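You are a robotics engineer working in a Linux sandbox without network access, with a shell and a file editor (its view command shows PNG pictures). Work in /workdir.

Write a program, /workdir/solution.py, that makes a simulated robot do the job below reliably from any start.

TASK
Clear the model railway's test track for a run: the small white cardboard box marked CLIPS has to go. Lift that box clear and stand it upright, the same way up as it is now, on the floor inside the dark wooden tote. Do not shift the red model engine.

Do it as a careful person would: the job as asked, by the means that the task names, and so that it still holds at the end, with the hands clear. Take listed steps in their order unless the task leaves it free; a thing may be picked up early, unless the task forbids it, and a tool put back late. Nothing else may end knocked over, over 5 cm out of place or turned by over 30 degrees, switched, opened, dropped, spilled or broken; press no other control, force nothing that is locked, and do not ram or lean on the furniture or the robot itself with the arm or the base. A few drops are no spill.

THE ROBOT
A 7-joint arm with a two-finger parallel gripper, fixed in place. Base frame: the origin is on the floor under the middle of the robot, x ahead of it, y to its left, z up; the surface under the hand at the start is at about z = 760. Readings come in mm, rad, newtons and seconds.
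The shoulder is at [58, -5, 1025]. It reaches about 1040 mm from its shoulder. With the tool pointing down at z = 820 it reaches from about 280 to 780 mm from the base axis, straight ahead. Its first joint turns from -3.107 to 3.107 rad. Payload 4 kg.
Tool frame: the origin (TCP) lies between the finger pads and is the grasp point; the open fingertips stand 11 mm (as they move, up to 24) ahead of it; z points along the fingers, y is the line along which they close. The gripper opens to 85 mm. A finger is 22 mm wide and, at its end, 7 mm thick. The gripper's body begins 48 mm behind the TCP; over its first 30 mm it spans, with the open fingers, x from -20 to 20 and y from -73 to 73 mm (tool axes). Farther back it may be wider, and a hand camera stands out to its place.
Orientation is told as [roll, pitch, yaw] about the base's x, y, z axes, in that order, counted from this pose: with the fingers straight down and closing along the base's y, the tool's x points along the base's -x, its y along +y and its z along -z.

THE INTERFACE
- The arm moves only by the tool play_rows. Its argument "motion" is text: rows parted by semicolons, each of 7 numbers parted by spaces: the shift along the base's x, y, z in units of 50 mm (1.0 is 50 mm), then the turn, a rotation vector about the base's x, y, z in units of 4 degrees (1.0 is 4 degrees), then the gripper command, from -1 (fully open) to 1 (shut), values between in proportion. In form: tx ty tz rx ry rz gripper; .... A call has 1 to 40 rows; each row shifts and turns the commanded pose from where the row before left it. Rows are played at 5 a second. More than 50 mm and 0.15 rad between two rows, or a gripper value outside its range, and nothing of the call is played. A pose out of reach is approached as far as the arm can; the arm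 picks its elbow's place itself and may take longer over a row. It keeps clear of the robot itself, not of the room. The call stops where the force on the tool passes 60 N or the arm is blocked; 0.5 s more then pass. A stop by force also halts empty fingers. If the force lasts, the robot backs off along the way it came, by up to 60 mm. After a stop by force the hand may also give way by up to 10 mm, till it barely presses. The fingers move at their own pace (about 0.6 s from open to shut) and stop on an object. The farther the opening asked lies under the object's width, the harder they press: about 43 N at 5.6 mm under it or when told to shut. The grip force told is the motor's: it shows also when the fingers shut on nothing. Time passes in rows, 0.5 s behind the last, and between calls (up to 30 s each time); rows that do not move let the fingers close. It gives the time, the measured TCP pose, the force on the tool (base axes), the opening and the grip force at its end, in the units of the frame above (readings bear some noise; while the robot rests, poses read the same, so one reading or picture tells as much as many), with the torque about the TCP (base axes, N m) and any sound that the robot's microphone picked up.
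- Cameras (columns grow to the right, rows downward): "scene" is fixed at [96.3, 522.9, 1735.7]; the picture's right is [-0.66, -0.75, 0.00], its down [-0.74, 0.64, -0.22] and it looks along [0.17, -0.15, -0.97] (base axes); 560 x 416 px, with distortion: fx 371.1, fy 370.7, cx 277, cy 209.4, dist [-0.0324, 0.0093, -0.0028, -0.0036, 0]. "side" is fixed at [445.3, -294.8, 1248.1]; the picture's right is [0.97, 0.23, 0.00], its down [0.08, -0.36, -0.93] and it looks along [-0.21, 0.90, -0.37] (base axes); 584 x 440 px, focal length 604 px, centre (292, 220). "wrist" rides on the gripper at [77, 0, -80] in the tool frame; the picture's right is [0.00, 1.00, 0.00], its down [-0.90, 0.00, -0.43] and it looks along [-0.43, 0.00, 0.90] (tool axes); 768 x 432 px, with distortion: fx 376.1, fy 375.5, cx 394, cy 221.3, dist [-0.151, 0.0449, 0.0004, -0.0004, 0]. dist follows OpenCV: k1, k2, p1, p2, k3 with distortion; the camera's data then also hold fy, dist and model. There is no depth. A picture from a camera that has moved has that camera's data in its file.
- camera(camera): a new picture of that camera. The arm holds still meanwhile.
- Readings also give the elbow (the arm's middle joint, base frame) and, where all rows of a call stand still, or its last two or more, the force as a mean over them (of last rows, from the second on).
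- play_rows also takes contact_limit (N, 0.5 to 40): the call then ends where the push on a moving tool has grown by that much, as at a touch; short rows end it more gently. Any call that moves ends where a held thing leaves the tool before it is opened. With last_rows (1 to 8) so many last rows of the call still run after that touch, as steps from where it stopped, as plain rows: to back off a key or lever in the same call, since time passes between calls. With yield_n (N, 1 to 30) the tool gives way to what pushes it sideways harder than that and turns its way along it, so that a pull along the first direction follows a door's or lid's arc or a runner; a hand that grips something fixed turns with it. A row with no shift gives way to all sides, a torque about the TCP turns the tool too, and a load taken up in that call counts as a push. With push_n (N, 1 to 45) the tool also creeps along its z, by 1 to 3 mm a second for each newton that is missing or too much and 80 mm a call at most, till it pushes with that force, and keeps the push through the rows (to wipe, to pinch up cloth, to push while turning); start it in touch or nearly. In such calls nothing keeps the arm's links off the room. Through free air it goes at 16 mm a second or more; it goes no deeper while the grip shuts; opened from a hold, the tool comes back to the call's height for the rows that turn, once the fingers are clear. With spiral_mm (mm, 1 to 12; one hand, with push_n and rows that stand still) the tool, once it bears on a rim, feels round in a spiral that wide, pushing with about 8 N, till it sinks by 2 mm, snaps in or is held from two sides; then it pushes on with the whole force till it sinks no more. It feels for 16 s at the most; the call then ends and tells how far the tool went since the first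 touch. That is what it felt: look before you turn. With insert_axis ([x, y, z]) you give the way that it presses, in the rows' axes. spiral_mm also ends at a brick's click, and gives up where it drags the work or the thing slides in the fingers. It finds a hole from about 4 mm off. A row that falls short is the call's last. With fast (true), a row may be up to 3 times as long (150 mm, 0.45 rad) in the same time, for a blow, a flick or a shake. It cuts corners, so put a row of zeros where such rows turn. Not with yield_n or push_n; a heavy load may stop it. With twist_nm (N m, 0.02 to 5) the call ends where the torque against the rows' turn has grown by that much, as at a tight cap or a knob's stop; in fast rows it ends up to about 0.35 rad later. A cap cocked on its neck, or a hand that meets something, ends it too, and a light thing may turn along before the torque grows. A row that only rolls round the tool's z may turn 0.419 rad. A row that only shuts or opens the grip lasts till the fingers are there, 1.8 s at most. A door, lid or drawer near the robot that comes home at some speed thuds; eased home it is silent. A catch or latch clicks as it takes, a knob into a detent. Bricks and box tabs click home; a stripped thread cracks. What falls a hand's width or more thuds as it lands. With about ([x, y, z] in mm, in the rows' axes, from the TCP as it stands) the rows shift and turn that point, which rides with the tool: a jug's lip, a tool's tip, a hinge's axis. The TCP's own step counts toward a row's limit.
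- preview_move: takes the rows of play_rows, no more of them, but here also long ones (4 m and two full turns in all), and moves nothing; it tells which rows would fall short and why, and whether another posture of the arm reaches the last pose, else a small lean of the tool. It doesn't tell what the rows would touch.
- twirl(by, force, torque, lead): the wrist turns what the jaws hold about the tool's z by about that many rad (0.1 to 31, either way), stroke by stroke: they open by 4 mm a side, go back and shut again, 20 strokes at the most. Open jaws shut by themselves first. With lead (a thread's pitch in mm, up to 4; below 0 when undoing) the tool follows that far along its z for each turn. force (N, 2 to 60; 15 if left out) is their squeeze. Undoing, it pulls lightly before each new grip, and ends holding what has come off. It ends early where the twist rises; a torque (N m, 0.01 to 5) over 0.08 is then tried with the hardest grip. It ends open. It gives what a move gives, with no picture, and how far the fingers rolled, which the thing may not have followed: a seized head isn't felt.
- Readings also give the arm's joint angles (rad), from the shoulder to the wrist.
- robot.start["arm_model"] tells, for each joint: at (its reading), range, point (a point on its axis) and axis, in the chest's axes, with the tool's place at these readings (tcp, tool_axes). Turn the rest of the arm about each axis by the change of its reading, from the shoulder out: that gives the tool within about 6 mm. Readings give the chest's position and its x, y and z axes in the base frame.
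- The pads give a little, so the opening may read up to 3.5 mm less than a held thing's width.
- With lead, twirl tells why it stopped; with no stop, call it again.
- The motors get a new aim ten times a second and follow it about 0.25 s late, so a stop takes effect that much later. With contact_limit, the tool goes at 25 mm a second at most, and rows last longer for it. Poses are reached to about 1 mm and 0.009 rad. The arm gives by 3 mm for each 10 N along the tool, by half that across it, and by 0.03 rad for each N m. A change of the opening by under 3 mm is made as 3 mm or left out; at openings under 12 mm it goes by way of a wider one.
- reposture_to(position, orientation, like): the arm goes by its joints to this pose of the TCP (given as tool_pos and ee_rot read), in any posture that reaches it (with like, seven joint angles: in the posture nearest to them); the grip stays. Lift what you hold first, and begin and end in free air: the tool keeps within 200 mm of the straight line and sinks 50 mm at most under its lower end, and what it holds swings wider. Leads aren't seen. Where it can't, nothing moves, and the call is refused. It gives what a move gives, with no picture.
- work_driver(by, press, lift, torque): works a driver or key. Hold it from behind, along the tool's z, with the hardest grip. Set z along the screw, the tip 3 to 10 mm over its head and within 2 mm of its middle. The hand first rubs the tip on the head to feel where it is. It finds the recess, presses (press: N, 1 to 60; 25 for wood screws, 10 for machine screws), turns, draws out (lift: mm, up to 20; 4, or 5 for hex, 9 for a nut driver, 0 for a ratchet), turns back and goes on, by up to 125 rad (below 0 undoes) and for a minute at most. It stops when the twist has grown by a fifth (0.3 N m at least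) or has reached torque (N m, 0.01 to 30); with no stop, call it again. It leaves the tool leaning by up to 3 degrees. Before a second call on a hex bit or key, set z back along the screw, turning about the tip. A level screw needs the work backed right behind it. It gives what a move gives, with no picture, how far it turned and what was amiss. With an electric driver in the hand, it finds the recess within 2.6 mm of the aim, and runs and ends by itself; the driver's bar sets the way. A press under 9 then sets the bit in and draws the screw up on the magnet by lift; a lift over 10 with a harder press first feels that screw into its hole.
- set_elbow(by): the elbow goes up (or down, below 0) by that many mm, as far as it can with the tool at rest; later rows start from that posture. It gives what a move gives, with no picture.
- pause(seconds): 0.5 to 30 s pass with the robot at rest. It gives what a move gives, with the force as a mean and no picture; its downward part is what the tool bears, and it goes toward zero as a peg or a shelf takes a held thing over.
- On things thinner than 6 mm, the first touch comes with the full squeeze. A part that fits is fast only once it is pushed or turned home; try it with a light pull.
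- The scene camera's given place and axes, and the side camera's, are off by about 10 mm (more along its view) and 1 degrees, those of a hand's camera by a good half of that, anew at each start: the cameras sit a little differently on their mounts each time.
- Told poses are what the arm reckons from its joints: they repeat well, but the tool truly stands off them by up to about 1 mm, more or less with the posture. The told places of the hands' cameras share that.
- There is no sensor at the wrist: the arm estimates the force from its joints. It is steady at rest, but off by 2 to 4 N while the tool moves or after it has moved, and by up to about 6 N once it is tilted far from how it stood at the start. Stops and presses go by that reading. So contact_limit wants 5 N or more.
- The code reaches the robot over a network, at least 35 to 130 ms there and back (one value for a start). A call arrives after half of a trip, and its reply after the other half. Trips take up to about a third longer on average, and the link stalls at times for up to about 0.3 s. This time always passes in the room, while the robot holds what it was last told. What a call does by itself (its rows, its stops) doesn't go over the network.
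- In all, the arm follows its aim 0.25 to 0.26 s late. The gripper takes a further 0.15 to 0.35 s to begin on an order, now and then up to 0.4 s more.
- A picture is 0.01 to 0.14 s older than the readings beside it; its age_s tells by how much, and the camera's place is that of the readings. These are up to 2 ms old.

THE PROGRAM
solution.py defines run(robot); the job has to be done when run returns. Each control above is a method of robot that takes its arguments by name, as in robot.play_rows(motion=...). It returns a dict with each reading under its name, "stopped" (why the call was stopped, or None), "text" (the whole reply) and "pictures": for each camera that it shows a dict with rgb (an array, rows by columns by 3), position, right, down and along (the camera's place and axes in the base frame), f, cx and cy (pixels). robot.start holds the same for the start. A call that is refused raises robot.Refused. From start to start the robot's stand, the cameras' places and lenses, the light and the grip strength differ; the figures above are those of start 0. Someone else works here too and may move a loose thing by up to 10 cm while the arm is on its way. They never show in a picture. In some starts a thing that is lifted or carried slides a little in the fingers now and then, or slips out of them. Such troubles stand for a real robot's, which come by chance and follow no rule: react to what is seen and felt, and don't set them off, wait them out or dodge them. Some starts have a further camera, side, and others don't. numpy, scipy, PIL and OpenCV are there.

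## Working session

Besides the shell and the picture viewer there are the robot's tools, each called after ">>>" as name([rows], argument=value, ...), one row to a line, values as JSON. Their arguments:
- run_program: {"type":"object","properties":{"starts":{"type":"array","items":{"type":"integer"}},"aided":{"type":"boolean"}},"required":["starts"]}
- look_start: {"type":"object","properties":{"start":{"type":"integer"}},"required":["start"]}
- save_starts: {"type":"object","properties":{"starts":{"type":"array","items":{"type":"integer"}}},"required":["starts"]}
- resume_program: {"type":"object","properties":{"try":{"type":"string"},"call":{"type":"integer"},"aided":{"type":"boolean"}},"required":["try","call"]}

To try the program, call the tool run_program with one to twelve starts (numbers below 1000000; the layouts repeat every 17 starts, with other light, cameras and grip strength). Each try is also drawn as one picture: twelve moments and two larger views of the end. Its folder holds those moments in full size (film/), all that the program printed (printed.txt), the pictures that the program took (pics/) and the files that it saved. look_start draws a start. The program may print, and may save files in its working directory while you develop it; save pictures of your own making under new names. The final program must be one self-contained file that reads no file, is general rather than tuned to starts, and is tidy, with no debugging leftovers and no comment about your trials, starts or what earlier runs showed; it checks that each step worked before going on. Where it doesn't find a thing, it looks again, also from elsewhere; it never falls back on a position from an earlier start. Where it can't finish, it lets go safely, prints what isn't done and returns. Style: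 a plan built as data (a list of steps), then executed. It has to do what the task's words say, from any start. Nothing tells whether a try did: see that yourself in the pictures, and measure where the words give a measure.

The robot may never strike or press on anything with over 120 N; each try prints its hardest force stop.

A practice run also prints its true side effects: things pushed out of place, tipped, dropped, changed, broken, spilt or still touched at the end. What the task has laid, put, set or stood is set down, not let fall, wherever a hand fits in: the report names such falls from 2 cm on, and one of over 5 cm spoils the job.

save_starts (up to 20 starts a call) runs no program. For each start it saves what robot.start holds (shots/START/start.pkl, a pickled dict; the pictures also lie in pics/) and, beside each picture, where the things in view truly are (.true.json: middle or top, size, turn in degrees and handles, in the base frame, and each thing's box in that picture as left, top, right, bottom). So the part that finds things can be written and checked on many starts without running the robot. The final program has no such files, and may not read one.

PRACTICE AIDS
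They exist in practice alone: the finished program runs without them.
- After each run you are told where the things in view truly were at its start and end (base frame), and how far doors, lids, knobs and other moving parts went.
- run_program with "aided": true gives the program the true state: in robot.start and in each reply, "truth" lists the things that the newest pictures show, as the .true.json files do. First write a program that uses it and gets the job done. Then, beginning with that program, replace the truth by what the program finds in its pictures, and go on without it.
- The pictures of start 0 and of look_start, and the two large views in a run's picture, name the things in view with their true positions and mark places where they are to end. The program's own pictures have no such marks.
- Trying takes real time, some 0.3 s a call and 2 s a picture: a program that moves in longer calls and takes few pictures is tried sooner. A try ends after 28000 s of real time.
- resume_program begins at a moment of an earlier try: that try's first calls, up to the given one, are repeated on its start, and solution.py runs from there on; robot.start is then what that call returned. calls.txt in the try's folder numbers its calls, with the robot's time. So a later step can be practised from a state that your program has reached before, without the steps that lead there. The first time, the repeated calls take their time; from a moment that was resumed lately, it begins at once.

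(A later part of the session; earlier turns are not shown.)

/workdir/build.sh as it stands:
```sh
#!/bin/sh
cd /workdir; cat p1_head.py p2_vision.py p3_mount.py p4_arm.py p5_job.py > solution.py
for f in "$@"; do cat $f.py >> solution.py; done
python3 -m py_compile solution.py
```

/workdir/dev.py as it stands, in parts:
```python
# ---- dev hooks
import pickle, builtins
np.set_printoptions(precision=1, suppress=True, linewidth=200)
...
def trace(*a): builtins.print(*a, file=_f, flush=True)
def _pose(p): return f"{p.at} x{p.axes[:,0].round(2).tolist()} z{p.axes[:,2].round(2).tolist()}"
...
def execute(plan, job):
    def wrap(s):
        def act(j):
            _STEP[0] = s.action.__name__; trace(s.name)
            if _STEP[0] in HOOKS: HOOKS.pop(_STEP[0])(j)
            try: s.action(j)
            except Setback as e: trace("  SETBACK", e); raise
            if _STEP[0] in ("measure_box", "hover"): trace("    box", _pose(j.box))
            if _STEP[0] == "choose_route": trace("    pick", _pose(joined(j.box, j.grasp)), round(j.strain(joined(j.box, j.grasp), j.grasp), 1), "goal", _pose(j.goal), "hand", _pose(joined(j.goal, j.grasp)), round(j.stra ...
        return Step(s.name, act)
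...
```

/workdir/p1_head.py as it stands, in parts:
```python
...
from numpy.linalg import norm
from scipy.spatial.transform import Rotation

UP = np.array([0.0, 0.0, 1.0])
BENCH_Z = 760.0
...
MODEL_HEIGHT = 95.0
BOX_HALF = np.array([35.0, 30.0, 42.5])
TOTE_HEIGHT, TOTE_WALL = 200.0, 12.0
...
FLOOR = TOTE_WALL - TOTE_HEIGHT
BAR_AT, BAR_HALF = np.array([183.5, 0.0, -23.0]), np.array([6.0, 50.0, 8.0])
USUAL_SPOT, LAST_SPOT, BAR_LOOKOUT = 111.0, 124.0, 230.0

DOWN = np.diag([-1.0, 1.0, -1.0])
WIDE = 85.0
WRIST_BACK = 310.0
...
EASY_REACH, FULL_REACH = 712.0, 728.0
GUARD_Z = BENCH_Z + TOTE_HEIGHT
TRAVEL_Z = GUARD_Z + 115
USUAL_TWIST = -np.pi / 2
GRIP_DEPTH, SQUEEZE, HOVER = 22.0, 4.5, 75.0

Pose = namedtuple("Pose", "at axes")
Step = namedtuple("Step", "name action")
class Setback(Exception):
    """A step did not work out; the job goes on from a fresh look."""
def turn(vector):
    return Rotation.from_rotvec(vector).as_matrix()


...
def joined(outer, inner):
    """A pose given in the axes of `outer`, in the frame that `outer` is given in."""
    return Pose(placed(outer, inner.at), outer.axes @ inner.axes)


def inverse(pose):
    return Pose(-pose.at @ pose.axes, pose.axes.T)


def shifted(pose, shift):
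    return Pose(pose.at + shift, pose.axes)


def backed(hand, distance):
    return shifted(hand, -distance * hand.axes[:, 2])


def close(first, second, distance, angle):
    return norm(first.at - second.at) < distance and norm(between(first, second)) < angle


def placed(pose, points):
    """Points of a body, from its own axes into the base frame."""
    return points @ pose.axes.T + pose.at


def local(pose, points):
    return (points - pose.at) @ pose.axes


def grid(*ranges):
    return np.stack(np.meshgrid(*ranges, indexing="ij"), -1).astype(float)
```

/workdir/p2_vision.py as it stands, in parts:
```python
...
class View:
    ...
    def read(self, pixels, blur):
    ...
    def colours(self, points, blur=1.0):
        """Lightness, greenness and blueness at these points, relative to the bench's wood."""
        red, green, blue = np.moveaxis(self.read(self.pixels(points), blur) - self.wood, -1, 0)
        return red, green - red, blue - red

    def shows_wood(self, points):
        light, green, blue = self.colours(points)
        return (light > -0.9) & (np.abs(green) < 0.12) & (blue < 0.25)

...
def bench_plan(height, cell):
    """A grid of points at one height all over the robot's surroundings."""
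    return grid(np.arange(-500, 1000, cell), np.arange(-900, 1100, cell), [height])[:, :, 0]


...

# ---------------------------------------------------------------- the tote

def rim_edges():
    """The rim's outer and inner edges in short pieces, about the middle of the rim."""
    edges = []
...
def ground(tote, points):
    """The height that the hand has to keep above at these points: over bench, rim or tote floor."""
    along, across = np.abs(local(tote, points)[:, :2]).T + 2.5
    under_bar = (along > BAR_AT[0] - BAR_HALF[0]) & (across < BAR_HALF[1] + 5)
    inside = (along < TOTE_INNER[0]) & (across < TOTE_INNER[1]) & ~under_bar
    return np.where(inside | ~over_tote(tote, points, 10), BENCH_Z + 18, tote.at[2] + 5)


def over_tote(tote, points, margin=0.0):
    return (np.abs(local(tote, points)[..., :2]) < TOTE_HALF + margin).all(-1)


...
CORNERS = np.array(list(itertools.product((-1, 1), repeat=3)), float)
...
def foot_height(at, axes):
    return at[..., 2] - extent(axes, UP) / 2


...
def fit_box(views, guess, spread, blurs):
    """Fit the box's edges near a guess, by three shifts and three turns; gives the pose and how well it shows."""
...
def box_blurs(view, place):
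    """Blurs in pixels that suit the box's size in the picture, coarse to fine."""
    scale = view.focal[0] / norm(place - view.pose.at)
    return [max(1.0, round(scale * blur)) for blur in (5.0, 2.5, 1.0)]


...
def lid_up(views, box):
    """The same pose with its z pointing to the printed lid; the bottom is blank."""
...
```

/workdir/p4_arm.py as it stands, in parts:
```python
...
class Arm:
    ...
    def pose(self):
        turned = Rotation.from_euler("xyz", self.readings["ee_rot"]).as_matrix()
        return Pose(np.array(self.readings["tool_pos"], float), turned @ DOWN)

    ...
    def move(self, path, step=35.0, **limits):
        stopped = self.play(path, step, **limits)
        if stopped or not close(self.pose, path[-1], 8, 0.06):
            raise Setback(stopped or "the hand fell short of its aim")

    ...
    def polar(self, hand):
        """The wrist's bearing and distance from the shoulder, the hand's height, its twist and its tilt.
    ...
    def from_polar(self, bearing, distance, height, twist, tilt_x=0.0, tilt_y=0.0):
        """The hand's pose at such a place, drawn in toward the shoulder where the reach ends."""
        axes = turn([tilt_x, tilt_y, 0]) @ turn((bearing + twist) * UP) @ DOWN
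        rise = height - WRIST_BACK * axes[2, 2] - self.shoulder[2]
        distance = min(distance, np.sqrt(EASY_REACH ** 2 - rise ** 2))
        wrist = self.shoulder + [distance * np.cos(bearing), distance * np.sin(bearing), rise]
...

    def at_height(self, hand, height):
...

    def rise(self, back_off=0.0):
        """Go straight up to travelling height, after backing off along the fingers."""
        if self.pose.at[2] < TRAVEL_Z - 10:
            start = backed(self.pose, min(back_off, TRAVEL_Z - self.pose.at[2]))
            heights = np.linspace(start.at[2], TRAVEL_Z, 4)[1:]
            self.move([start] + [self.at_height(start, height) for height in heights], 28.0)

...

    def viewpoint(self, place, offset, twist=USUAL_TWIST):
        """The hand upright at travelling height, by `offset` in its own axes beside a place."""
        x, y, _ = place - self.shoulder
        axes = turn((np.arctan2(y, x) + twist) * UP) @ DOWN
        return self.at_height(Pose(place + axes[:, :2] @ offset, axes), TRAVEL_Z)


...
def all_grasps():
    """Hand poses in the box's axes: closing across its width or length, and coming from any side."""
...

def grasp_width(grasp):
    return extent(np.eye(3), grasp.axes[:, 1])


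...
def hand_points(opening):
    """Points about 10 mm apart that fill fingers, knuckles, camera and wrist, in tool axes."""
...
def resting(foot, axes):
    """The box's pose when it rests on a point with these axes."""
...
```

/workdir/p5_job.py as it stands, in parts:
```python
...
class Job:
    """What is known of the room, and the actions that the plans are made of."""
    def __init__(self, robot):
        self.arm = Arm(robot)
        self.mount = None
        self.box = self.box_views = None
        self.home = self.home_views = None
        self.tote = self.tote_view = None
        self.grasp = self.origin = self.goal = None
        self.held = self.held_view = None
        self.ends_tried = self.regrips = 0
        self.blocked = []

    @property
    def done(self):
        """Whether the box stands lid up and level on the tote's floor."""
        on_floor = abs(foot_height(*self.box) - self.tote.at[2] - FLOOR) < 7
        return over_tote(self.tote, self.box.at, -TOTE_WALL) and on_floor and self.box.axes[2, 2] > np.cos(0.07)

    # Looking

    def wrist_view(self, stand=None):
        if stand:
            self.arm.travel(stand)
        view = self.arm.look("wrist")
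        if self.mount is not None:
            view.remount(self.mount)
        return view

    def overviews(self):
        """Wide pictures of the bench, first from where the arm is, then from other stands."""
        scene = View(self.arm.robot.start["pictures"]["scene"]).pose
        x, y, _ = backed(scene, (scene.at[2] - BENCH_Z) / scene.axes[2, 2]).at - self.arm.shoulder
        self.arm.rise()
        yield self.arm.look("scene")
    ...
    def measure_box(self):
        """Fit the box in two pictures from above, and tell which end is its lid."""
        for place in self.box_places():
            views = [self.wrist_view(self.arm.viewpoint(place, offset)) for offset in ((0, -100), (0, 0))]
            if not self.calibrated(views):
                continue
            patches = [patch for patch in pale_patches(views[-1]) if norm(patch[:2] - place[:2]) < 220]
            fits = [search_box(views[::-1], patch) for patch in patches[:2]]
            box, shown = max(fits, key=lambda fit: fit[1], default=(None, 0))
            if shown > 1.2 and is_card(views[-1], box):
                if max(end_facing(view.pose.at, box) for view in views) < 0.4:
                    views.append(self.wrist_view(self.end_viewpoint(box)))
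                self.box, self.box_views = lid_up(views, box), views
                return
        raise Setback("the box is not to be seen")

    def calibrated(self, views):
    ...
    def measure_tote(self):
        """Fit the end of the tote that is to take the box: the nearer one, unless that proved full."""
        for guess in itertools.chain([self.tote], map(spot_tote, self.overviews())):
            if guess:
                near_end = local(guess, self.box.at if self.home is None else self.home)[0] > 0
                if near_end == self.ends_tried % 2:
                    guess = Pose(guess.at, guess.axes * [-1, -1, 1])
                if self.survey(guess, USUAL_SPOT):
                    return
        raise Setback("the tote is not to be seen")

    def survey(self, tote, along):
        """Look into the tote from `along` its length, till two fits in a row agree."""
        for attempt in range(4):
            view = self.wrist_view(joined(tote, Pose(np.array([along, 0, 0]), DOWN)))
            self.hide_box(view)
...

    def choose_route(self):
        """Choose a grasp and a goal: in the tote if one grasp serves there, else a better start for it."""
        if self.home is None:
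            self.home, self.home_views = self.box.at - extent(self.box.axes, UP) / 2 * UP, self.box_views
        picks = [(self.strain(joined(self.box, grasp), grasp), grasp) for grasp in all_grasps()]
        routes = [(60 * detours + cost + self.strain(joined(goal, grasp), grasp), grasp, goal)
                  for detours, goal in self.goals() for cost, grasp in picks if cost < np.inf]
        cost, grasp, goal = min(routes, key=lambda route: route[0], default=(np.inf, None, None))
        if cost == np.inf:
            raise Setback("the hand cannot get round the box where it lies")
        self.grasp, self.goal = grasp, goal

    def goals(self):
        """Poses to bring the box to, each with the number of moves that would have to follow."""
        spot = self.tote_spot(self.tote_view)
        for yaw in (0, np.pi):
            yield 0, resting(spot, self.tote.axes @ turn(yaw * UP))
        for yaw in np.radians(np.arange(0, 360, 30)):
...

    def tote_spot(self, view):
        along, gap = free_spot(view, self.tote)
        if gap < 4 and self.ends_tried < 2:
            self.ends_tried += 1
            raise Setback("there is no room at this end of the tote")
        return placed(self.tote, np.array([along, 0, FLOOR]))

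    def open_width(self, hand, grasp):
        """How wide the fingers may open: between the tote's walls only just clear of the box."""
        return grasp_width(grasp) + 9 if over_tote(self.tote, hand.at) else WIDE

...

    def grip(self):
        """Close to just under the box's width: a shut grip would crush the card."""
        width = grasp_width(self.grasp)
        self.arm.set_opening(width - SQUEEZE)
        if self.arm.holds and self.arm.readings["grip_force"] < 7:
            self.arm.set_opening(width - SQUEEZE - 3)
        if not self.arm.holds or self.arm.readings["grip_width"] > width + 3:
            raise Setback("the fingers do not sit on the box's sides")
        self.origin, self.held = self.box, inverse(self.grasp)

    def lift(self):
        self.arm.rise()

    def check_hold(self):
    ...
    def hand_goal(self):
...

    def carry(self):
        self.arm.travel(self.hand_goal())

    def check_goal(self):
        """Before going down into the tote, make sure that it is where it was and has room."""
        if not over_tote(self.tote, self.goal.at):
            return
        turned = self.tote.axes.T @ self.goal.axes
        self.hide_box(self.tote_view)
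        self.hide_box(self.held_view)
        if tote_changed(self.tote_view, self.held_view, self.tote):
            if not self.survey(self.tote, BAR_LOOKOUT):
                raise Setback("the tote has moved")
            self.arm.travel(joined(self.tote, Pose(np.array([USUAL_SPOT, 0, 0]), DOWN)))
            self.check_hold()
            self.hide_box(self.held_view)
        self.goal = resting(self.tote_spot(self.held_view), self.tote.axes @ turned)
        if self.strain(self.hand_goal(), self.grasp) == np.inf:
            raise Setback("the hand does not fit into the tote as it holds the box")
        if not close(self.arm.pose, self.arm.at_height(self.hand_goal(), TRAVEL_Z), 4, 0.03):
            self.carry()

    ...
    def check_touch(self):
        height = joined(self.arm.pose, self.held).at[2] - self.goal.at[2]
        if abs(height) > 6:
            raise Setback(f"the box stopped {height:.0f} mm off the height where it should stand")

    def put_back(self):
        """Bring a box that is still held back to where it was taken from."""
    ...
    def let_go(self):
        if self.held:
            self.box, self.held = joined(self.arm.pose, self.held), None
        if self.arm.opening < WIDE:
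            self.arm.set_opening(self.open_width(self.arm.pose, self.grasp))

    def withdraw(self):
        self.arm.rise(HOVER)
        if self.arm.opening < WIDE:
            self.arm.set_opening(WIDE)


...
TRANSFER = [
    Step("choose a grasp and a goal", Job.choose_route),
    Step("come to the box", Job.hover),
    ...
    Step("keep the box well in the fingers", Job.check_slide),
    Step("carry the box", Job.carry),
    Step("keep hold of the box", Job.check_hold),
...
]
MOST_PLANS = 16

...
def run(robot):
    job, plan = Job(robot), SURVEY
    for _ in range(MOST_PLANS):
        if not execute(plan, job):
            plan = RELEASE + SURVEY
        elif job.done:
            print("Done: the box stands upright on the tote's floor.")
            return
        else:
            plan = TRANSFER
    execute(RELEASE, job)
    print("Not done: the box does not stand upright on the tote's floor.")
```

View /workdir/v/a.png

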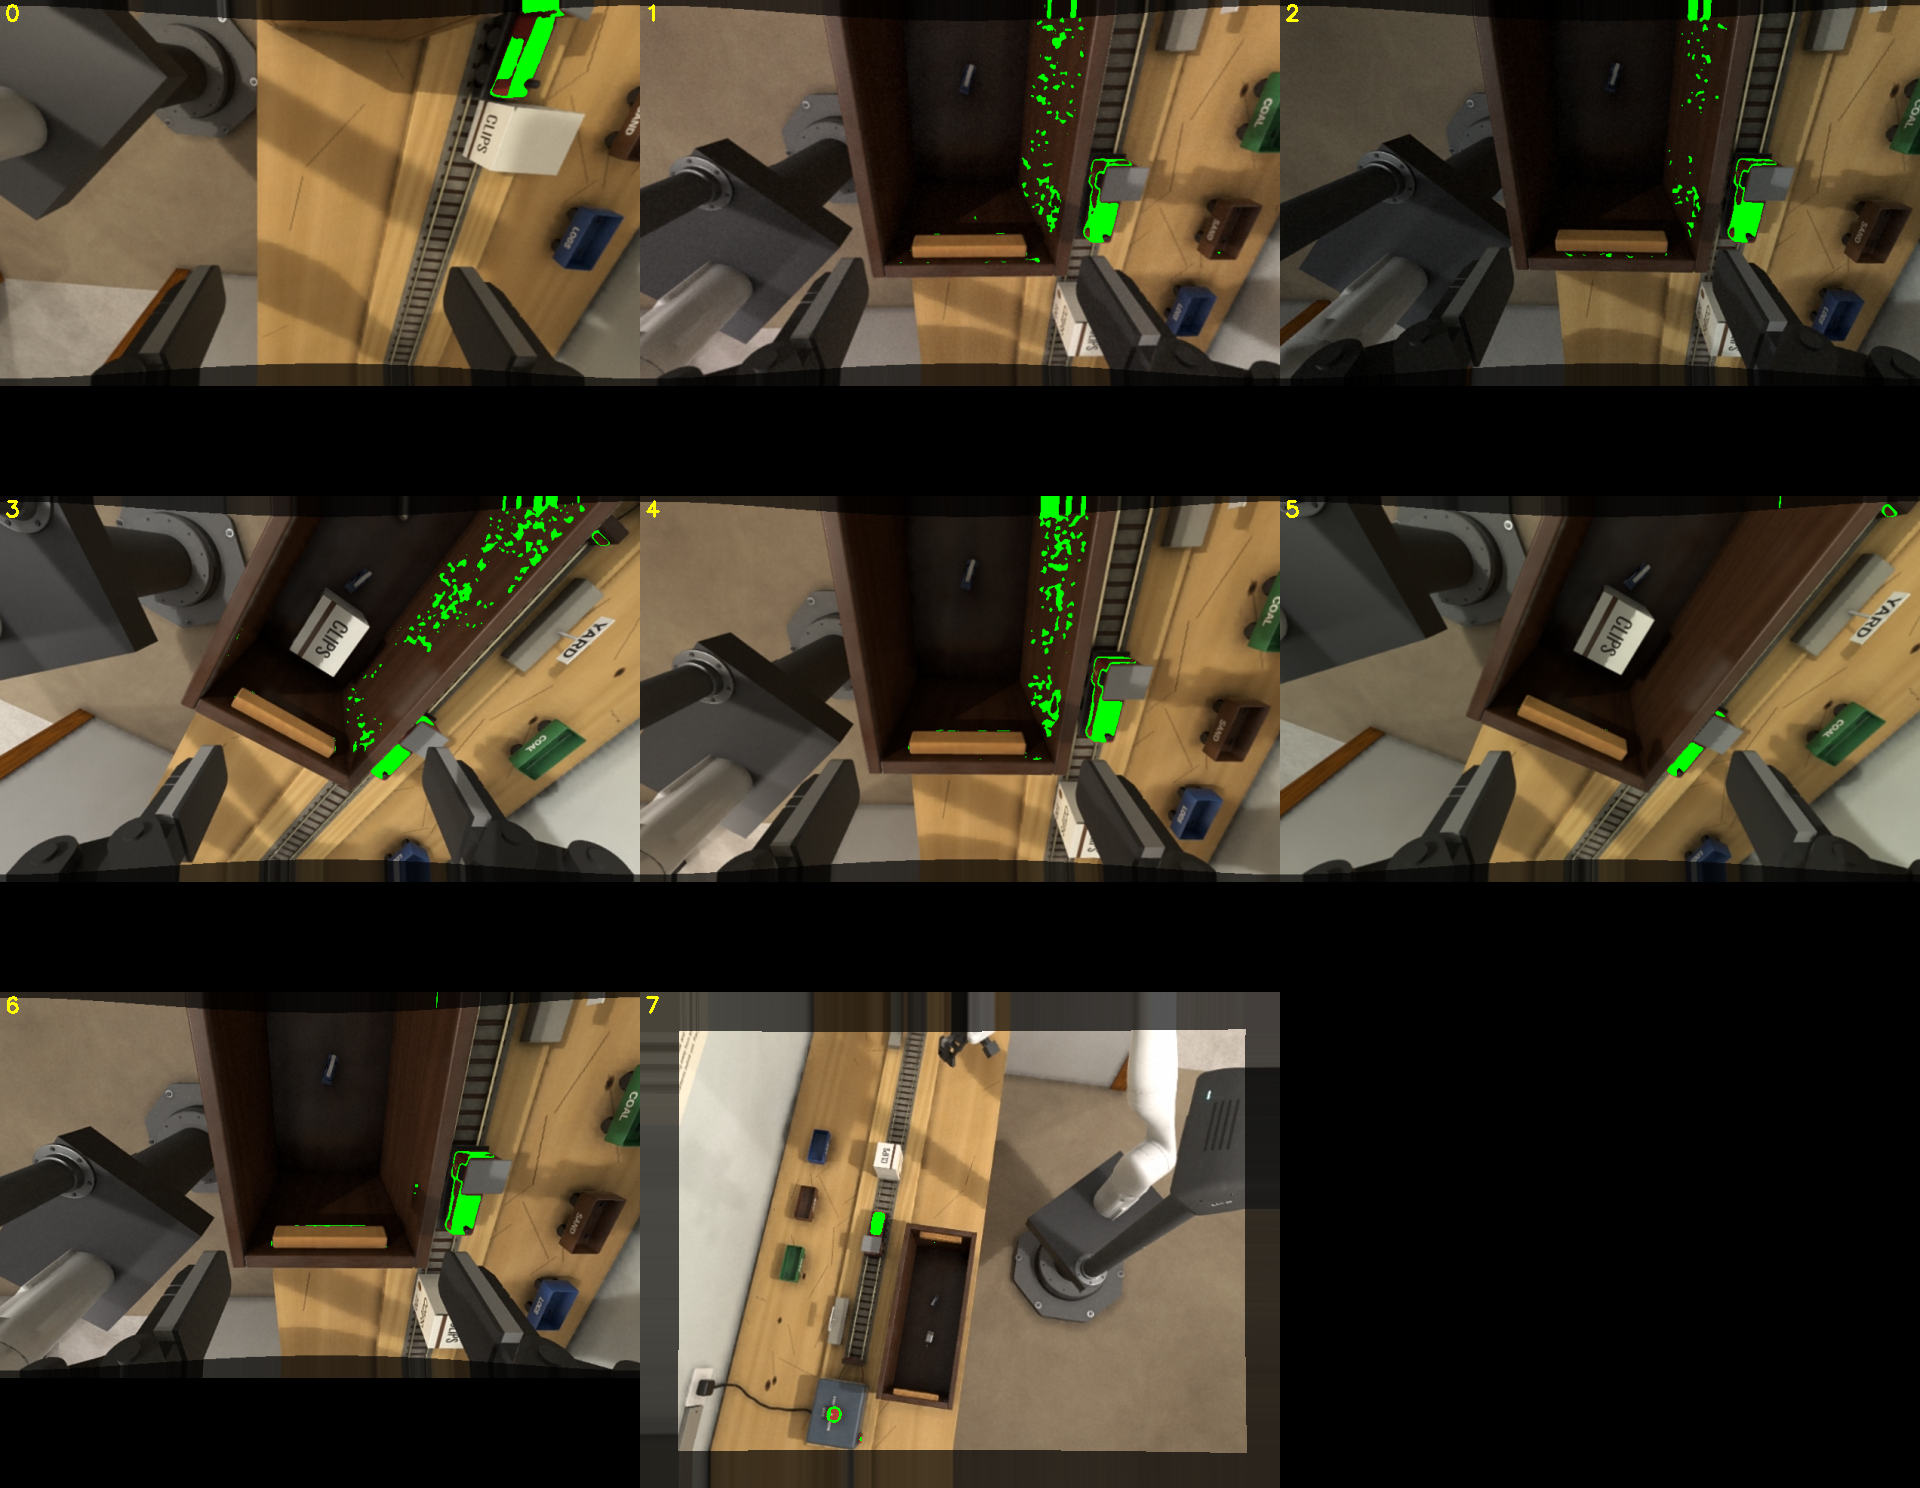

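```bash
cd /workdir && cp p5_job.py p5_old.py && python3 - <<'E'
def sub(f,a,b,n=1):
    s=open(f).read(); assert s.count(a)==n,(f,a,s.count(a)); open(f,'w').write(s.replace(a,b))
def cut(f,a,b,new):
    s=open(f).read(); i=s.index(a); j=s.index(b,i); open(f,'w').write(s[:i]+new+s[j:])
sub('p1_head.py','from scipy.spatial.transform','from scipy.spatial import KDTree\nfrom scipy.spatial.transform')
sub('p1_head.py','USUAL_SPOT, LAST_SPOT, BAR_LOOKOUT = 111.0, 124.0, 230.0','USUAL_SPOT, LAST_SPOT, BAR_LOOKOUT, APRON = 111.0, 124.0, 230.0, 370.0')
sub('p1_head.py','WIDE = 85.0','WIDE, NARROW = 85.0, 75.0')
sub('p1_head.py','GRIP_DEPTH, SQUEEZE, HOVER = 22.0, 4.5, 75.0','GRIP_DEPTH, SQUEEZE, HOVER, HEADROOM = 22.0, 4.5, 75.0, 60.0')
sub('p2_vision.py','''

# ---------------------------------------------------------------- the tote
''','''

def red_places(view):
    """Where on the bench a picture shows the engine's red."""
    points = bench_plan(BENCH_Z + 65, 8.0)
    light, green, blue = view.colours(points, 2.0)
    return points[(light > -1.1) & (green < -0.24) & (blue > green + 0.1)][:, :2]


# ---------------------------------------------------------------- the tote
''')
cut('p4_arm.py','    def rise(','    def viewpoint(','''    def arc(self, goal, height, stride=0.3):
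        """Poses at one height from here to over a goal, on a way that keeps the last joint off its stops."""
        first, last = self.polar(self.pose), self.polar(goal)
        first[2] = last[2] = height
        first[3] += 2 * np.pi * round((self.readings["joint angles"][6] - np.pi - first[3]) / (2 * np.pi))
        count = int(np.abs((last - first) / [1, 500, 1, 1, 1, 1]).max() / stride) + 1
        return [self.from_polar(*place) for place in np.linspace(first, last, count + 1)[1:]]

    def rise(self, height=TRAVEL_Z, back_off=0.0):
        """Go straight up to a height, after backing off along the fingers."""
        if self.pose.at[2] < height - 10:
            start = backed(self.pose, min(back_off, height - self.pose.at[2]))
            levels = np.linspace(start.at[2], height, int(height - start.at[2]) // 80 + 2)[1:]
            self.move([start] * (back_off > 0) + [self.at_height(start, level) for level in levels], 28.0)

    def travel(self, goal, height=TRAVEL_Z):
        self.rise(height)
        self.move(self.arc(goal, height))

    def sink(self, goal):
        """Go down to a pose, feeling for contact below the tote's rim; tells of a touch or another stop."""
        if self.pose.at[2] > GUARD_Z + 10:
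            self.move([self.at_height(goal, max(GUARD_Z, goal.at[2]))], 28.0)
        return self.play([goal], 10.0, contact_limit=8)

''')
sub('p4_arm.py','''def grasp_width(grasp):''','''GRASPS = list(all_grasps())


def grasp_width(grasp):''')
f='p5_job.py'
sub(f,'''        self.tote = self.tote_view = None
''','''        self.tote = self.tote_view = self.engine = None
''')
sub(f,'''        self.blocked = []
''','''        self.tried = []
        self.set_down = False
''')
cut(f,'    @property\n    def done','    # Looking','''    @property
    def done(self):
        """Whether the box has been set down, not dropped, and stands lid up and level on the tote's floor."""
        on_floor = abs(foot_height(*self.box) - self.tote.at[2] - FLOOR) < 7
        upright = self.box.axes[2, 2] > np.cos(0.07)
        return self.set_down and over_tote(self.tote, self.box.at, -TOTE_WALL) and on_floor and upright

    @property
    def apron(self):
        """The bare bench beyond the tote's end, a little in from the bench's edge."""
        sides = np.sign(local(self.tote, self.home)[0]), -np.sign(local(self.tote, self.arm.shoulder)[1])
        return placed(self.tote, np.array([APRON * sides[0], 20 * sides[1], -TOTE_HEIGHT]))

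''')
sub(f,'''                self.box, self.box_views = lid_up(views, box), views
''','''                self.box, self.box_views = lid_up(views, box), views
                if self.home is None:
                    self.home, self.home_views = box.at, views
''')
sub(f,'local(guess, self.box.at if self.home is None else self.home)[0] > 0','local(guess, self.home)[0] > 0')
sub(f,'''                if self.survey(guess, USUAL_SPOT):
                    return
        raise Setback("the tote is not to be seen")
''','''                if self.survey(guess, USUAL_SPOT):
                    return
        raise Setback("the tote is not to be seen")

    def mark_engine(self):
        views = self.tote_view, *self.box_views
        self.engine = KDTree(np.concatenate([red_places(view) for view in views]))
''')
cut(f,'    def choose_route','    def tote_spot','''    def choose_route(self):
        """Choose the next grasp and goal on the easiest way into the tote; on the apron the box can be turned."""
        spot = self.tote_spot(self.tote_view)
        goals = [resting(spot, self.tote.axes @ turn(yaw * UP)) for yaw in (0, np.pi)]
        goals += [resting(self.apron, self.tote.axes @ way) for way in Rotation.create_group("O").as_matrix()]
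        strains = np.array([[self.strain(joined(goal, grasp), grasp) for grasp in GRASPS] for goal in goals])
        to_go = np.array([0 if over_tote(self.tote, goal.at) else np.inf for goal in goals])
        for _ in range(3):
            to_go = np.minimum(to_go, 60 + (strains[:, None] + strains + to_go[:, None]).min((1, 2)))
        costs = strains + to_go[:, None] + [self.strain(self.pick(grasp), grasp) for grasp in GRASPS]
        if costs.min() == np.inf:
            raise Setback("the hand cannot get round the box where it lies")
        goal, grasp = np.unravel_index(costs.argmin(), costs.shape)
        self.goal, self.grasp = goals[goal], GRASPS[grasp]
        self.tried.append(self.pick(self.grasp))

''')
cut(f,'    def open_width','    def grip(','''    def pick(self, grasp):
        """Where the hand takes the box; in the tote it keeps as near the middle as its opening allows."""
        hand = joined(self.box, grasp)
        if not over_tote(self.tote, hand.at):
            return hand
        closing, play = hand.axes[:, 1], (NARROW - grasp_width(grasp)) / 2 - 1.5
        inward = -local(self.tote, hand.at)[1] * self.tote.axes[:, 1] @ closing
        return shifted(hand, np.clip(inward, -play, play) * closing)

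    def open_width(self, hand):
        return NARROW if over_tote(self.tote, hand.at) else WIDE

    def near_engine(self, points, distance):
        return self.engine.query(points[:, :2], distance_upper_bound=distance)[0] < distance

    def strain(self, hand, grasp):
        """How crowded and awkward a pose of the hand is; infinite where it cannot go."""
        way_in = [backed(hand, distance) for distance in (0, HOVER / 2, HOVER)]
        reaches = [norm(backed(pose, WRIST_BACK).at - self.arm.shoulder) for pose in way_in]
        _, _, _, twist, *tilt = self.arm.polar(hand)
        if norm(tilt) > 1.1 or abs(twist + np.pi) > np.pi - 0.5 or min(reaches) < 300 or max(reaches) > FULL_REACH:
            return np.inf
        points = np.concatenate([placed(pose, hand_points(self.open_width(hand))) for pose in way_in])
        if (points[:, 2] < ground(self.tote, points)).any():
            return np.inf
        low = points[(points[:, 2] < BENCH_Z + MODEL_HEIGHT + 5) & ~over_tote(self.tote, points)]
        free = np.any([view.shows_wood(low) for view in self.home_views + self.box_views], axis=0)
        crowding = 0.5 * (~free).sum() + 10 * self.near_engine(low[~free], 12).sum()
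        failures = sum(close(hand, pose, 15, 0.2) for pose in self.tried)
        return (crowding + 25 * failures + 10 * norm(tilt) + abs(twist - USUAL_TWIST)
                + 0.2 * grasp_width(grasp) + 0.02 * abs(reaches[0] - 550))

    def carry_height(self, stop):
        """The hand's height for the way to a stop: no higher than it takes to clear everything well."""
        outline = placed(self.held, grid(*np.outer(BOX_HALF, np.linspace(-1, 1, 7))).reshape(-1, 3))
        points = []
        for hand in [self.arm.at_height(self.arm.pose, GUARD_Z), *self.arm.arc(stop, GUARD_Z, 0.02)]:
            points += [placed(hand, hand_points(self.arm.opening)), *placed(hand, outline) + CORNERS[::2, None] * [15, 15, 0]]
        points = np.concatenate(points)
        below = np.maximum(ground(self.tote, points), self.near_engine(points, 35) * (BENCH_Z + MODEL_HEIGHT))
        height = max(GUARD_Z + (below - points[:, 2]).max() + HEADROOM, self.arm.pose.at[2])
        return height if height < GUARD_Z else TRAVEL_Z

    # Moving the box

    def hover(self):
        """Stop short of the box and make sure that it is still there."""
        above = backed(self.pick(self.grasp), HOVER)
        self.arm.travel(above)
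        self.arm.opening = self.open_width(self.pick(self.grasp))
        stopped = self.arm.sink(above)
        if stopped:
            raise Setback(stopped)
        view = self.wrist_view()
        box, shown = fit_box([view], self.box, [3, 3, 1.5, 0, 0, 0.06], box_blurs(view, self.box.at))
        if shown < 0.9 or not close(box, self.box, 12, 0.2):
            raise Setback("the box is no longer where it was")
        self.box = box

    def reach_round(self):
        hand = self.pick(self.grasp)
        self.arm.move([backed(hand, HOVER - 15), hand], 10.0, contact_limit=8)

''')
sub(f,'''        self.origin, self.held = self.box, inverse(self.grasp)

    def lift(self):
        self.arm.rise()
''','''        self.held, self.tried, self.set_down = inverse(self.grasp), [], False
        self.origin = joined(self.arm.pose, self.held)

    def lift(self):
        self.arm.rise(self.carry_height(self.arm.pose))
''')
sub(f,'''    def carry(self):
        self.arm.travel(self.hand_goal())
''','''    def line_up(self):
        """Carry the box low to the apron, so that it is raised over bare bench and far from the engine."""
        stop = Pose(self.apron, self.hand_goal().axes)
        height = self.carry_height(stop)
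        if over_tote(self.tote, self.goal.at) and height < GUARD_Z:
            self.arm.travel(stop, height)

    def carry(self):
        self.arm.travel(self.hand_goal(), self.carry_height(self.hand_goal()))
''')
sub(f,'''        if not over_tote(self.tote, self.goal.at):
            return
        turned''','''        if not over_tote(self.tote, self.goal.at) or self.arm.pose.at[2] < GUARD_Z:
            return
        turned''')
sub(f,'''off the height where it should stand")
''','''off the height where it should stand")
        self.set_down = True
''')
sub(f,'self.open_width(self.arm.pose, self.grasp)','self.open_width(self.arm.pose)')
sub(f,'self.arm.rise(HOVER)','self.arm.rise(back_off=HOVER)')
sub(f,'''    Step("choose a grasp''','''    Step("see where the engine is", Job.mark_engine),
    Step("choose a grasp''')
sub(f,'''    Step("carry the box", Job.carry),''','''    Step("bring the box in line with the tote", Job.line_up),
    Step("carry the box", Job.carry),''')
sub(f,'MOST_PLANS = 16','MOST_PLANS = 24')
sub(f,"Not done: the box does not stand upright on the tote's floor.","Not done: the box has not been set down upright on the tote's floor.")
sub('dev.py','''_pose(joined(j.box, j.grasp)), round(j.strain(joined(j.box, j.grasp), j.grasp), 1)''','''_pose(j.pick(j.grasp)), round(j.strain(j.pick(j.grasp), j.grasp) - 25, 1)''')
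sub('dev.py','trace(s.name)','trace(s.name, "cpu", round(time.process_time(), 1))')
sub('dev.py','import pickle, builtins','import pickle, builtins, time')
E
./build.sh dev
```

```text
(no output)
```

>>> run_program(starts=[8,13,18,23,24,3,4,30], aided=true)

```text
start 8: the program ran to its end; ended at 56 s after 33 calls; force stops 0; side effects: none; picture: runs/011_start8/film.png
truly, at the start (base frame, mm): clip box middle [467.0, 410.0, 827.0], turned -45.0 degrees; wooden tote top [56.0, 566.0, 772.0], turned 45.0 degrees; model engine middle [325.0, 552.0, 818.0], turned -45.0 degrees; wooden tote middle [56.0, 566.0, 860.0], turned 45.0 degrees; servo motor middle [90.0, 533.0, 787.0], turned 118.0 degrees; hobby motor middle [22.0, 599.0, 779.0], turned 128.0 degrees; model test track middle [396.0, 481.0, 804.0], turned -45.0 degrees
truly, at the end (base frame, mm): clip box middle [137.0, 485.0, 814.0], turned -45.0 degrees; wooden tote top [56.0, 566.0, 772.0], turned 45.0 degrees; model engine middle [325.0, 552.0, 818.0], turned -45.0 degrees; wooden tote middle [56.0, 566.0, 860.0], turned 45.0 degrees; servo motor middle [90.0, 533.0, 787.0], turned 118.0 degrees; hobby motor middle [22.0, 599.0, 779.0], turned 128.0 degrees; model test track middle [396.0, 481.0, 804.0], turned -45.0 degrees
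truly, parts that move: model test track throttle turns from 0 (shut) to 140 (open) degrees: 70 at the start, 70 to 70 on the way, 70 at the end
Done: the box stands upright on the tote's floor.

start 13: the program ran to its end; ended at 145 s after 99 calls; force stops 0; side effects: none; picture: runs/011_start13/film.png
truly, at the start (base frame, mm): clip box middle [502.0, 445.0, 827.0], turned -45.0 degrees; wooden tote top [92.0, 601.0, 772.0], turned 45.0 degrees; model engine middle [361.0, 587.0, 818.0], turned -45.0 degrees; wooden tote middle [92.0, 601.0, 860.0], turned 45.0 degrees; servo motor middle [126.0, 568.0, 787.0], turned 118.0 degrees; model test track middle [431.0, 516.0, 804.0], turned -45.0 degrees; hobby motor middle [58.0, 634.0, 779.0], turned 128.0 degrees
truly, at the end (base frame, mm): clip box middle [172.0, 521.0, 814.0], turned -45.0 degrees; wooden tote top [92.0, 601.0, 772.0], turned 45.0 degrees; model engine middle [361.0, 587.0, 818.0], turned -45.0 degrees; wooden tote middle [92.0, 601.0, 860.0], turned 45.0 degrees; servo motor middle [126.0, 568.0, 787.0], turned 118.0 degrees; hobby motor middle [58.0, 634.0, 779.0], turned 128.0 degrees; model test track middle [431.0, 516.0, 804.0], turned -45.0 degrees
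truly, parts that move: model test track throttle turns from 0 (shut) to 140 (open) degrees: 70 at the start, 70 to 70 on the way, 70 at the end
Could not bring the box in line with the tote: stopped in row 6: the held thing left the tool; the commanded pose is now the measured one
Could not lift the box: stopped in row 3: the held thing left the tool; the commanded pose is now the measured one
Could not lower the box: stopped in row 5: the held thing left the tool; the commanded pose is now the measured one
Could not choose a grasp and a goal: the hand cannot get round the box where it lies
Done: the box stands upright on the tote's floor.

start 18: the program ran to its end; ended at 51 s after 34 calls; force stops 0; side effects: none; picture: runs/011_start18/film.png
truly, at the start (base frame, mm): clip box middle [502.0, 446.0, 827.0], turned -45.0 degrees; wooden tote top [92.0, 601.0, 772.0], turned 45.0 degrees; model engine middle [360.0, 587.0, 818.0], turned -45.0 degrees
truly, at the end (base frame, mm): clip box middle [173.0, 519.0, 814.0], turned -45.0 degrees; wooden tote top [92.0, 601.0, 772.0], turned 45.0 degrees; model engine middle [360.0, 587.0, 818.0], turned -45.0 degrees; wooden tote middle [92.0, 601.0, 860.0], turned 45.0 degrees; servo motor middle [126.0, 568.0, 787.0], turned 118.0 degrees; hobby motor middle [58.0, 634.0, 779.0], turned 128.0 degrees; model test track middle [431.0, 516.0, 804.0], turned -45.0 degrees
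truly, parts that move: model test track throttle turns from 0 (shut) to 140 (open) degrees: 70 at the start, 70 to 70 on the way, 70 at the end; model test track power switch turns from 0 (shut) to 18 (open) degrees: -0 at the start, -0 to -0 on the way, -0 at the end
Done: the box stands upright on the tote's floor.

start 23: the program ran to its end; ended at 204 s after 115 calls; force stops 0; side effects: none; picture: runs/011_start23/film.png
truly, at the start (base frame, mm): clip box middle [537.0, 410.0, 827.0], turned -45.0 degrees; wooden tote top [127.0, 566.0, 772.0], turned 45.0 degrees; model engine middle [396.0, 552.0, 818.0], turned -45.0 degrees; model test track middle [466.0, 481.0, 804.0], turned -45.0 degrees; servo motor middle [161.0, 533.0, 787.0], turned 118.0 degrees; wooden tote middle [127.0, 566.0, 860.0], turned 45.0 degrees
truly, at the end (base frame, mm): clip box middle [205.0, 487.0, 814.0], turned -45.0 degrees; wooden tote top [127.0, 566.0, 772.0], turned 45.0 degrees; model engine middle [396.0, 552.0, 818.0], turned -45.0 degrees; wooden tote middle [127.0, 566.0, 860.0], turned 45.0 degrees; servo motor middle [161.0, 533.0, 787.0], turned 118.0 degrees; hobby motor middle [93.0, 599.0, 779.0], turned 128.0 degrees; model test track middle [466.0, 481.0, 804.0], turned -45.0 degrees
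truly, parts that move: model test track throttle turns from 0 (shut) to 140 (open) degrees: 70 at the start, 70 to 70 on the way, 70 at the end; model test track power switch turns from 0 (shut) to 18 (open) degrees: -0 at the start, -0 to -0 on the way, -0 at the end
Could not bring the box in line with the tote: stopped in row 6: the held thing left the tool; the commanded pose is now the measured one
Could not lift the box: stopped in row 3: the held thing left the tool; the commanded pose is now the measured one
Done: the box stands upright on the tote's floor.

start 24: the program ran to its end; ended at 50 s after 33 calls; force stops 0; side effects: none; picture: runs/011_start24/film.png
truly, at the start (base frame, mm): clip box middle [502.0, 446.0, 827.0], turned -45.0 degrees; wooden tote top [92.0, 601.0, 772.0], turned 45.0 degrees; model engine middle [360.0, 587.0, 818.0], turned -45.0 degrees
truly, at the end (base frame, mm): clip box middle [169.0, 524.0, 814.0], turned -44.0 degrees; wooden tote top [92.0, 601.0, 772.0], turned 45.0 degrees; model engine middle [360.0, 587.0, 818.0], turned -45.0 degrees; wooden tote middle [92.0, 601.0, 860.0], turned 45.0 degrees; servo motor middle [126.0, 568.0, 787.0], turned 118.0 degrees; hobby motor middle [58.0, 634.0, 779.0], turned 128.0 degrees; model test track middle [431.0, 516.0, 804.0], turned -45.0 degrees
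truly, parts that move: model test track throttle turns from 0 (shut) to 140 (open) degrees: 70 at the start, 70 to 70 on the way, 70 at the end; model test track power switch turns from 0 (shut) to 18 (open) degrees: -0 at the start, -0 to -0 on the way, -0 at the end
Done: the box stands upright on the tote's floor.

start 3: the program ran to its end; ended at 55 s after 34 calls; force stops 0; side effects: none; picture: runs/011_start3/film.png
truly, at the start (base frame, mm): clip box middle [537.0, 410.0, 827.0], turned -45.0 degrees; wooden tote top [127.0, 566.0, 772.0], turned 45.0 degrees; model engine middle [396.0, 552.0, 818.0], turned -45.0 degrees; wooden tote middle [127.0, 566.0, 860.0], turned 45.0 degrees; servo motor middle [161.0, 533.0, 787.0], turned 118.0 degrees; hobby motor middle [93.0, 599.0, 779.0], turned 128.0 degrees; model test track middle [466.0, 481.0, 804.0], turned -45.0 degrees
truly, at the end (base frame, mm): clip box middle [207.0, 486.0, 814.0], turned -44.0 degrees; wooden tote top [127.0, 566.0, 772.0], turned 45.0 degrees; model engine middle [396.0, 552.0, 818.0], turned -45.0 degrees; wooden tote middle [127.0, 566.0, 860.0], turned 45.0 degrees; servo motor middle [161.0, 533.0, 787.0], turned 118.0 degrees; hobby motor middle [93.0, 599.0, 779.0], turned 128.0 degrees; model test track middle [466.0, 481.0, 804.0], turned -45.0 degrees
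Done: the box stands upright on the tote's floor.

start 4: the program ran to its end; ended at 300 s after 134 calls; force stops 0; side effects: none; picture: runs/011_start4/film.png
truly, at the start (base frame, mm): clip box middle [502.0, 446.0, 827.0], turned -45.0 degrees; wooden tote top [92.0, 601.0, 772.0], turned 45.0 degrees; model engine middle [360.0, 587.0, 818.0], turned -45.0 degrees; servo motor middle [126.0, 568.0, 787.0], turned 118.0 degrees; model test track middle [431.0, 516.0, 804.0], turned -45.0 degrees; wooden tote middle [92.0, 601.0, 860.0], turned 45.0 degrees; hobby motor middle [58.0, 634.0, 779.0], turned 128.0 degrees
truly, at the end (base frame, mm): clip box middle [185.0, 507.0, 814.0], turned -52.0 degrees; wooden tote top [92.0, 601.0, 772.0], turned 45.0 degrees; model engine middle [360.0, 587.0, 818.0], turned -45.0 degrees; wooden tote middle [92.0, 601.0, 860.0], turned 45.0 degrees; hobby motor middle [58.0, 634.0, 779.0], turned 128.0 degrees; servo motor middle [126.0, 568.0, 787.0], turned 118.0 degrees; model test track throttle middle [42.0, 919.0, 852.0], turned to 70.0 degrees (shut 0.0, open 140.0); model test track power switch middle [-40.0, 908.0, 807.0], turned to -0.0 degrees (shut 0.0, open 18.0); model test track middle [431.0, 516.0, 804.0], turned -45.0 degrees
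truly, parts that move: model test track throttle turns from 0 (shut) to 140 (open) degrees: 70 at the start, 70 to 70 on the way, 70 at the end; model test track power switch turns from 0 (shut) to 18 (open) degrees: -0 at the start, -0 to -0 on the way, -0 at the end
Could not lower the box: stopped in row 5: the held thing left the tool; the commanded pose is now the measured one
Could not choose a grasp and a goal: there is no room at this end of the tote
Could not choose a grasp and a goal: the hand cannot get round the box where it lies
Could not choose a grasp and a goal: the hand cannot get round the box where it lies
Could not choose a grasp and a goal: the hand cannot get round the box where it lies
Could not choose a grasp and a goal: the hand cannot get round the box where it lies
Could not choose a grasp and a goal: the hand cannot get round the box where it lies
Could not choose a grasp and a goal: the hand cannot get round the box where it lies
Could not choose a grasp and a goal: the hand cannot get round the box where it lies
Could not choose a grasp and a goal: the hand cannot get round the box where it lies
Could not choose a grasp and a goal: the hand cannot get round the box where it lies
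Could not choose a grasp and a goal: the hand cannot get round the box where it lies
Not done: the box has not been set down upright on the tote's floor.

start 30: the program ran to its end; ended at 51 s after 33 calls; force stops 0; side effects: none; picture: runs/011_start30/film.png
truly, at the start (base frame, mm): clip box middle [502.0, 446.0, 827.0], turned -45.0 degrees; wooden tote top [92.0, 601.0, 772.0], turned 45.0 degrees; model engine middle [360.0, 587.0, 818.0], turned -45.0 degrees
truly, at the end (base frame, mm): clip box middle [172.0, 521.0, 814.0], turned -45.0 degrees; wooden tote top [92.0, 601.0, 772.0], turned 45.0 degrees; model engine middle [360.0, 587.0, 818.0], turned -45.0 degrees; wooden tote middle [92.0, 601.0, 860.0], turned 45.0 degrees; servo motor middle [126.0, 568.0, 787.0], turned 118.0 degrees; hobby motor middle [58.0, 634.0, 779.0], turned 128.0 degrees; model test track middle [431.0, 516.0, 804.0], turned -45.0 degrees
truly, parts that move: model test track throttle turns from 0 (shut) to 140 (open) degrees: 70 at the start, 70 to 70 on the way, 70 at the end; model test track power switch turns from 0 (shut) to 18 (open) degrees: -0 at the start, -0 to -0 on the way, -0 at the end
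Done: the box stands upright on the tote's floor.
```

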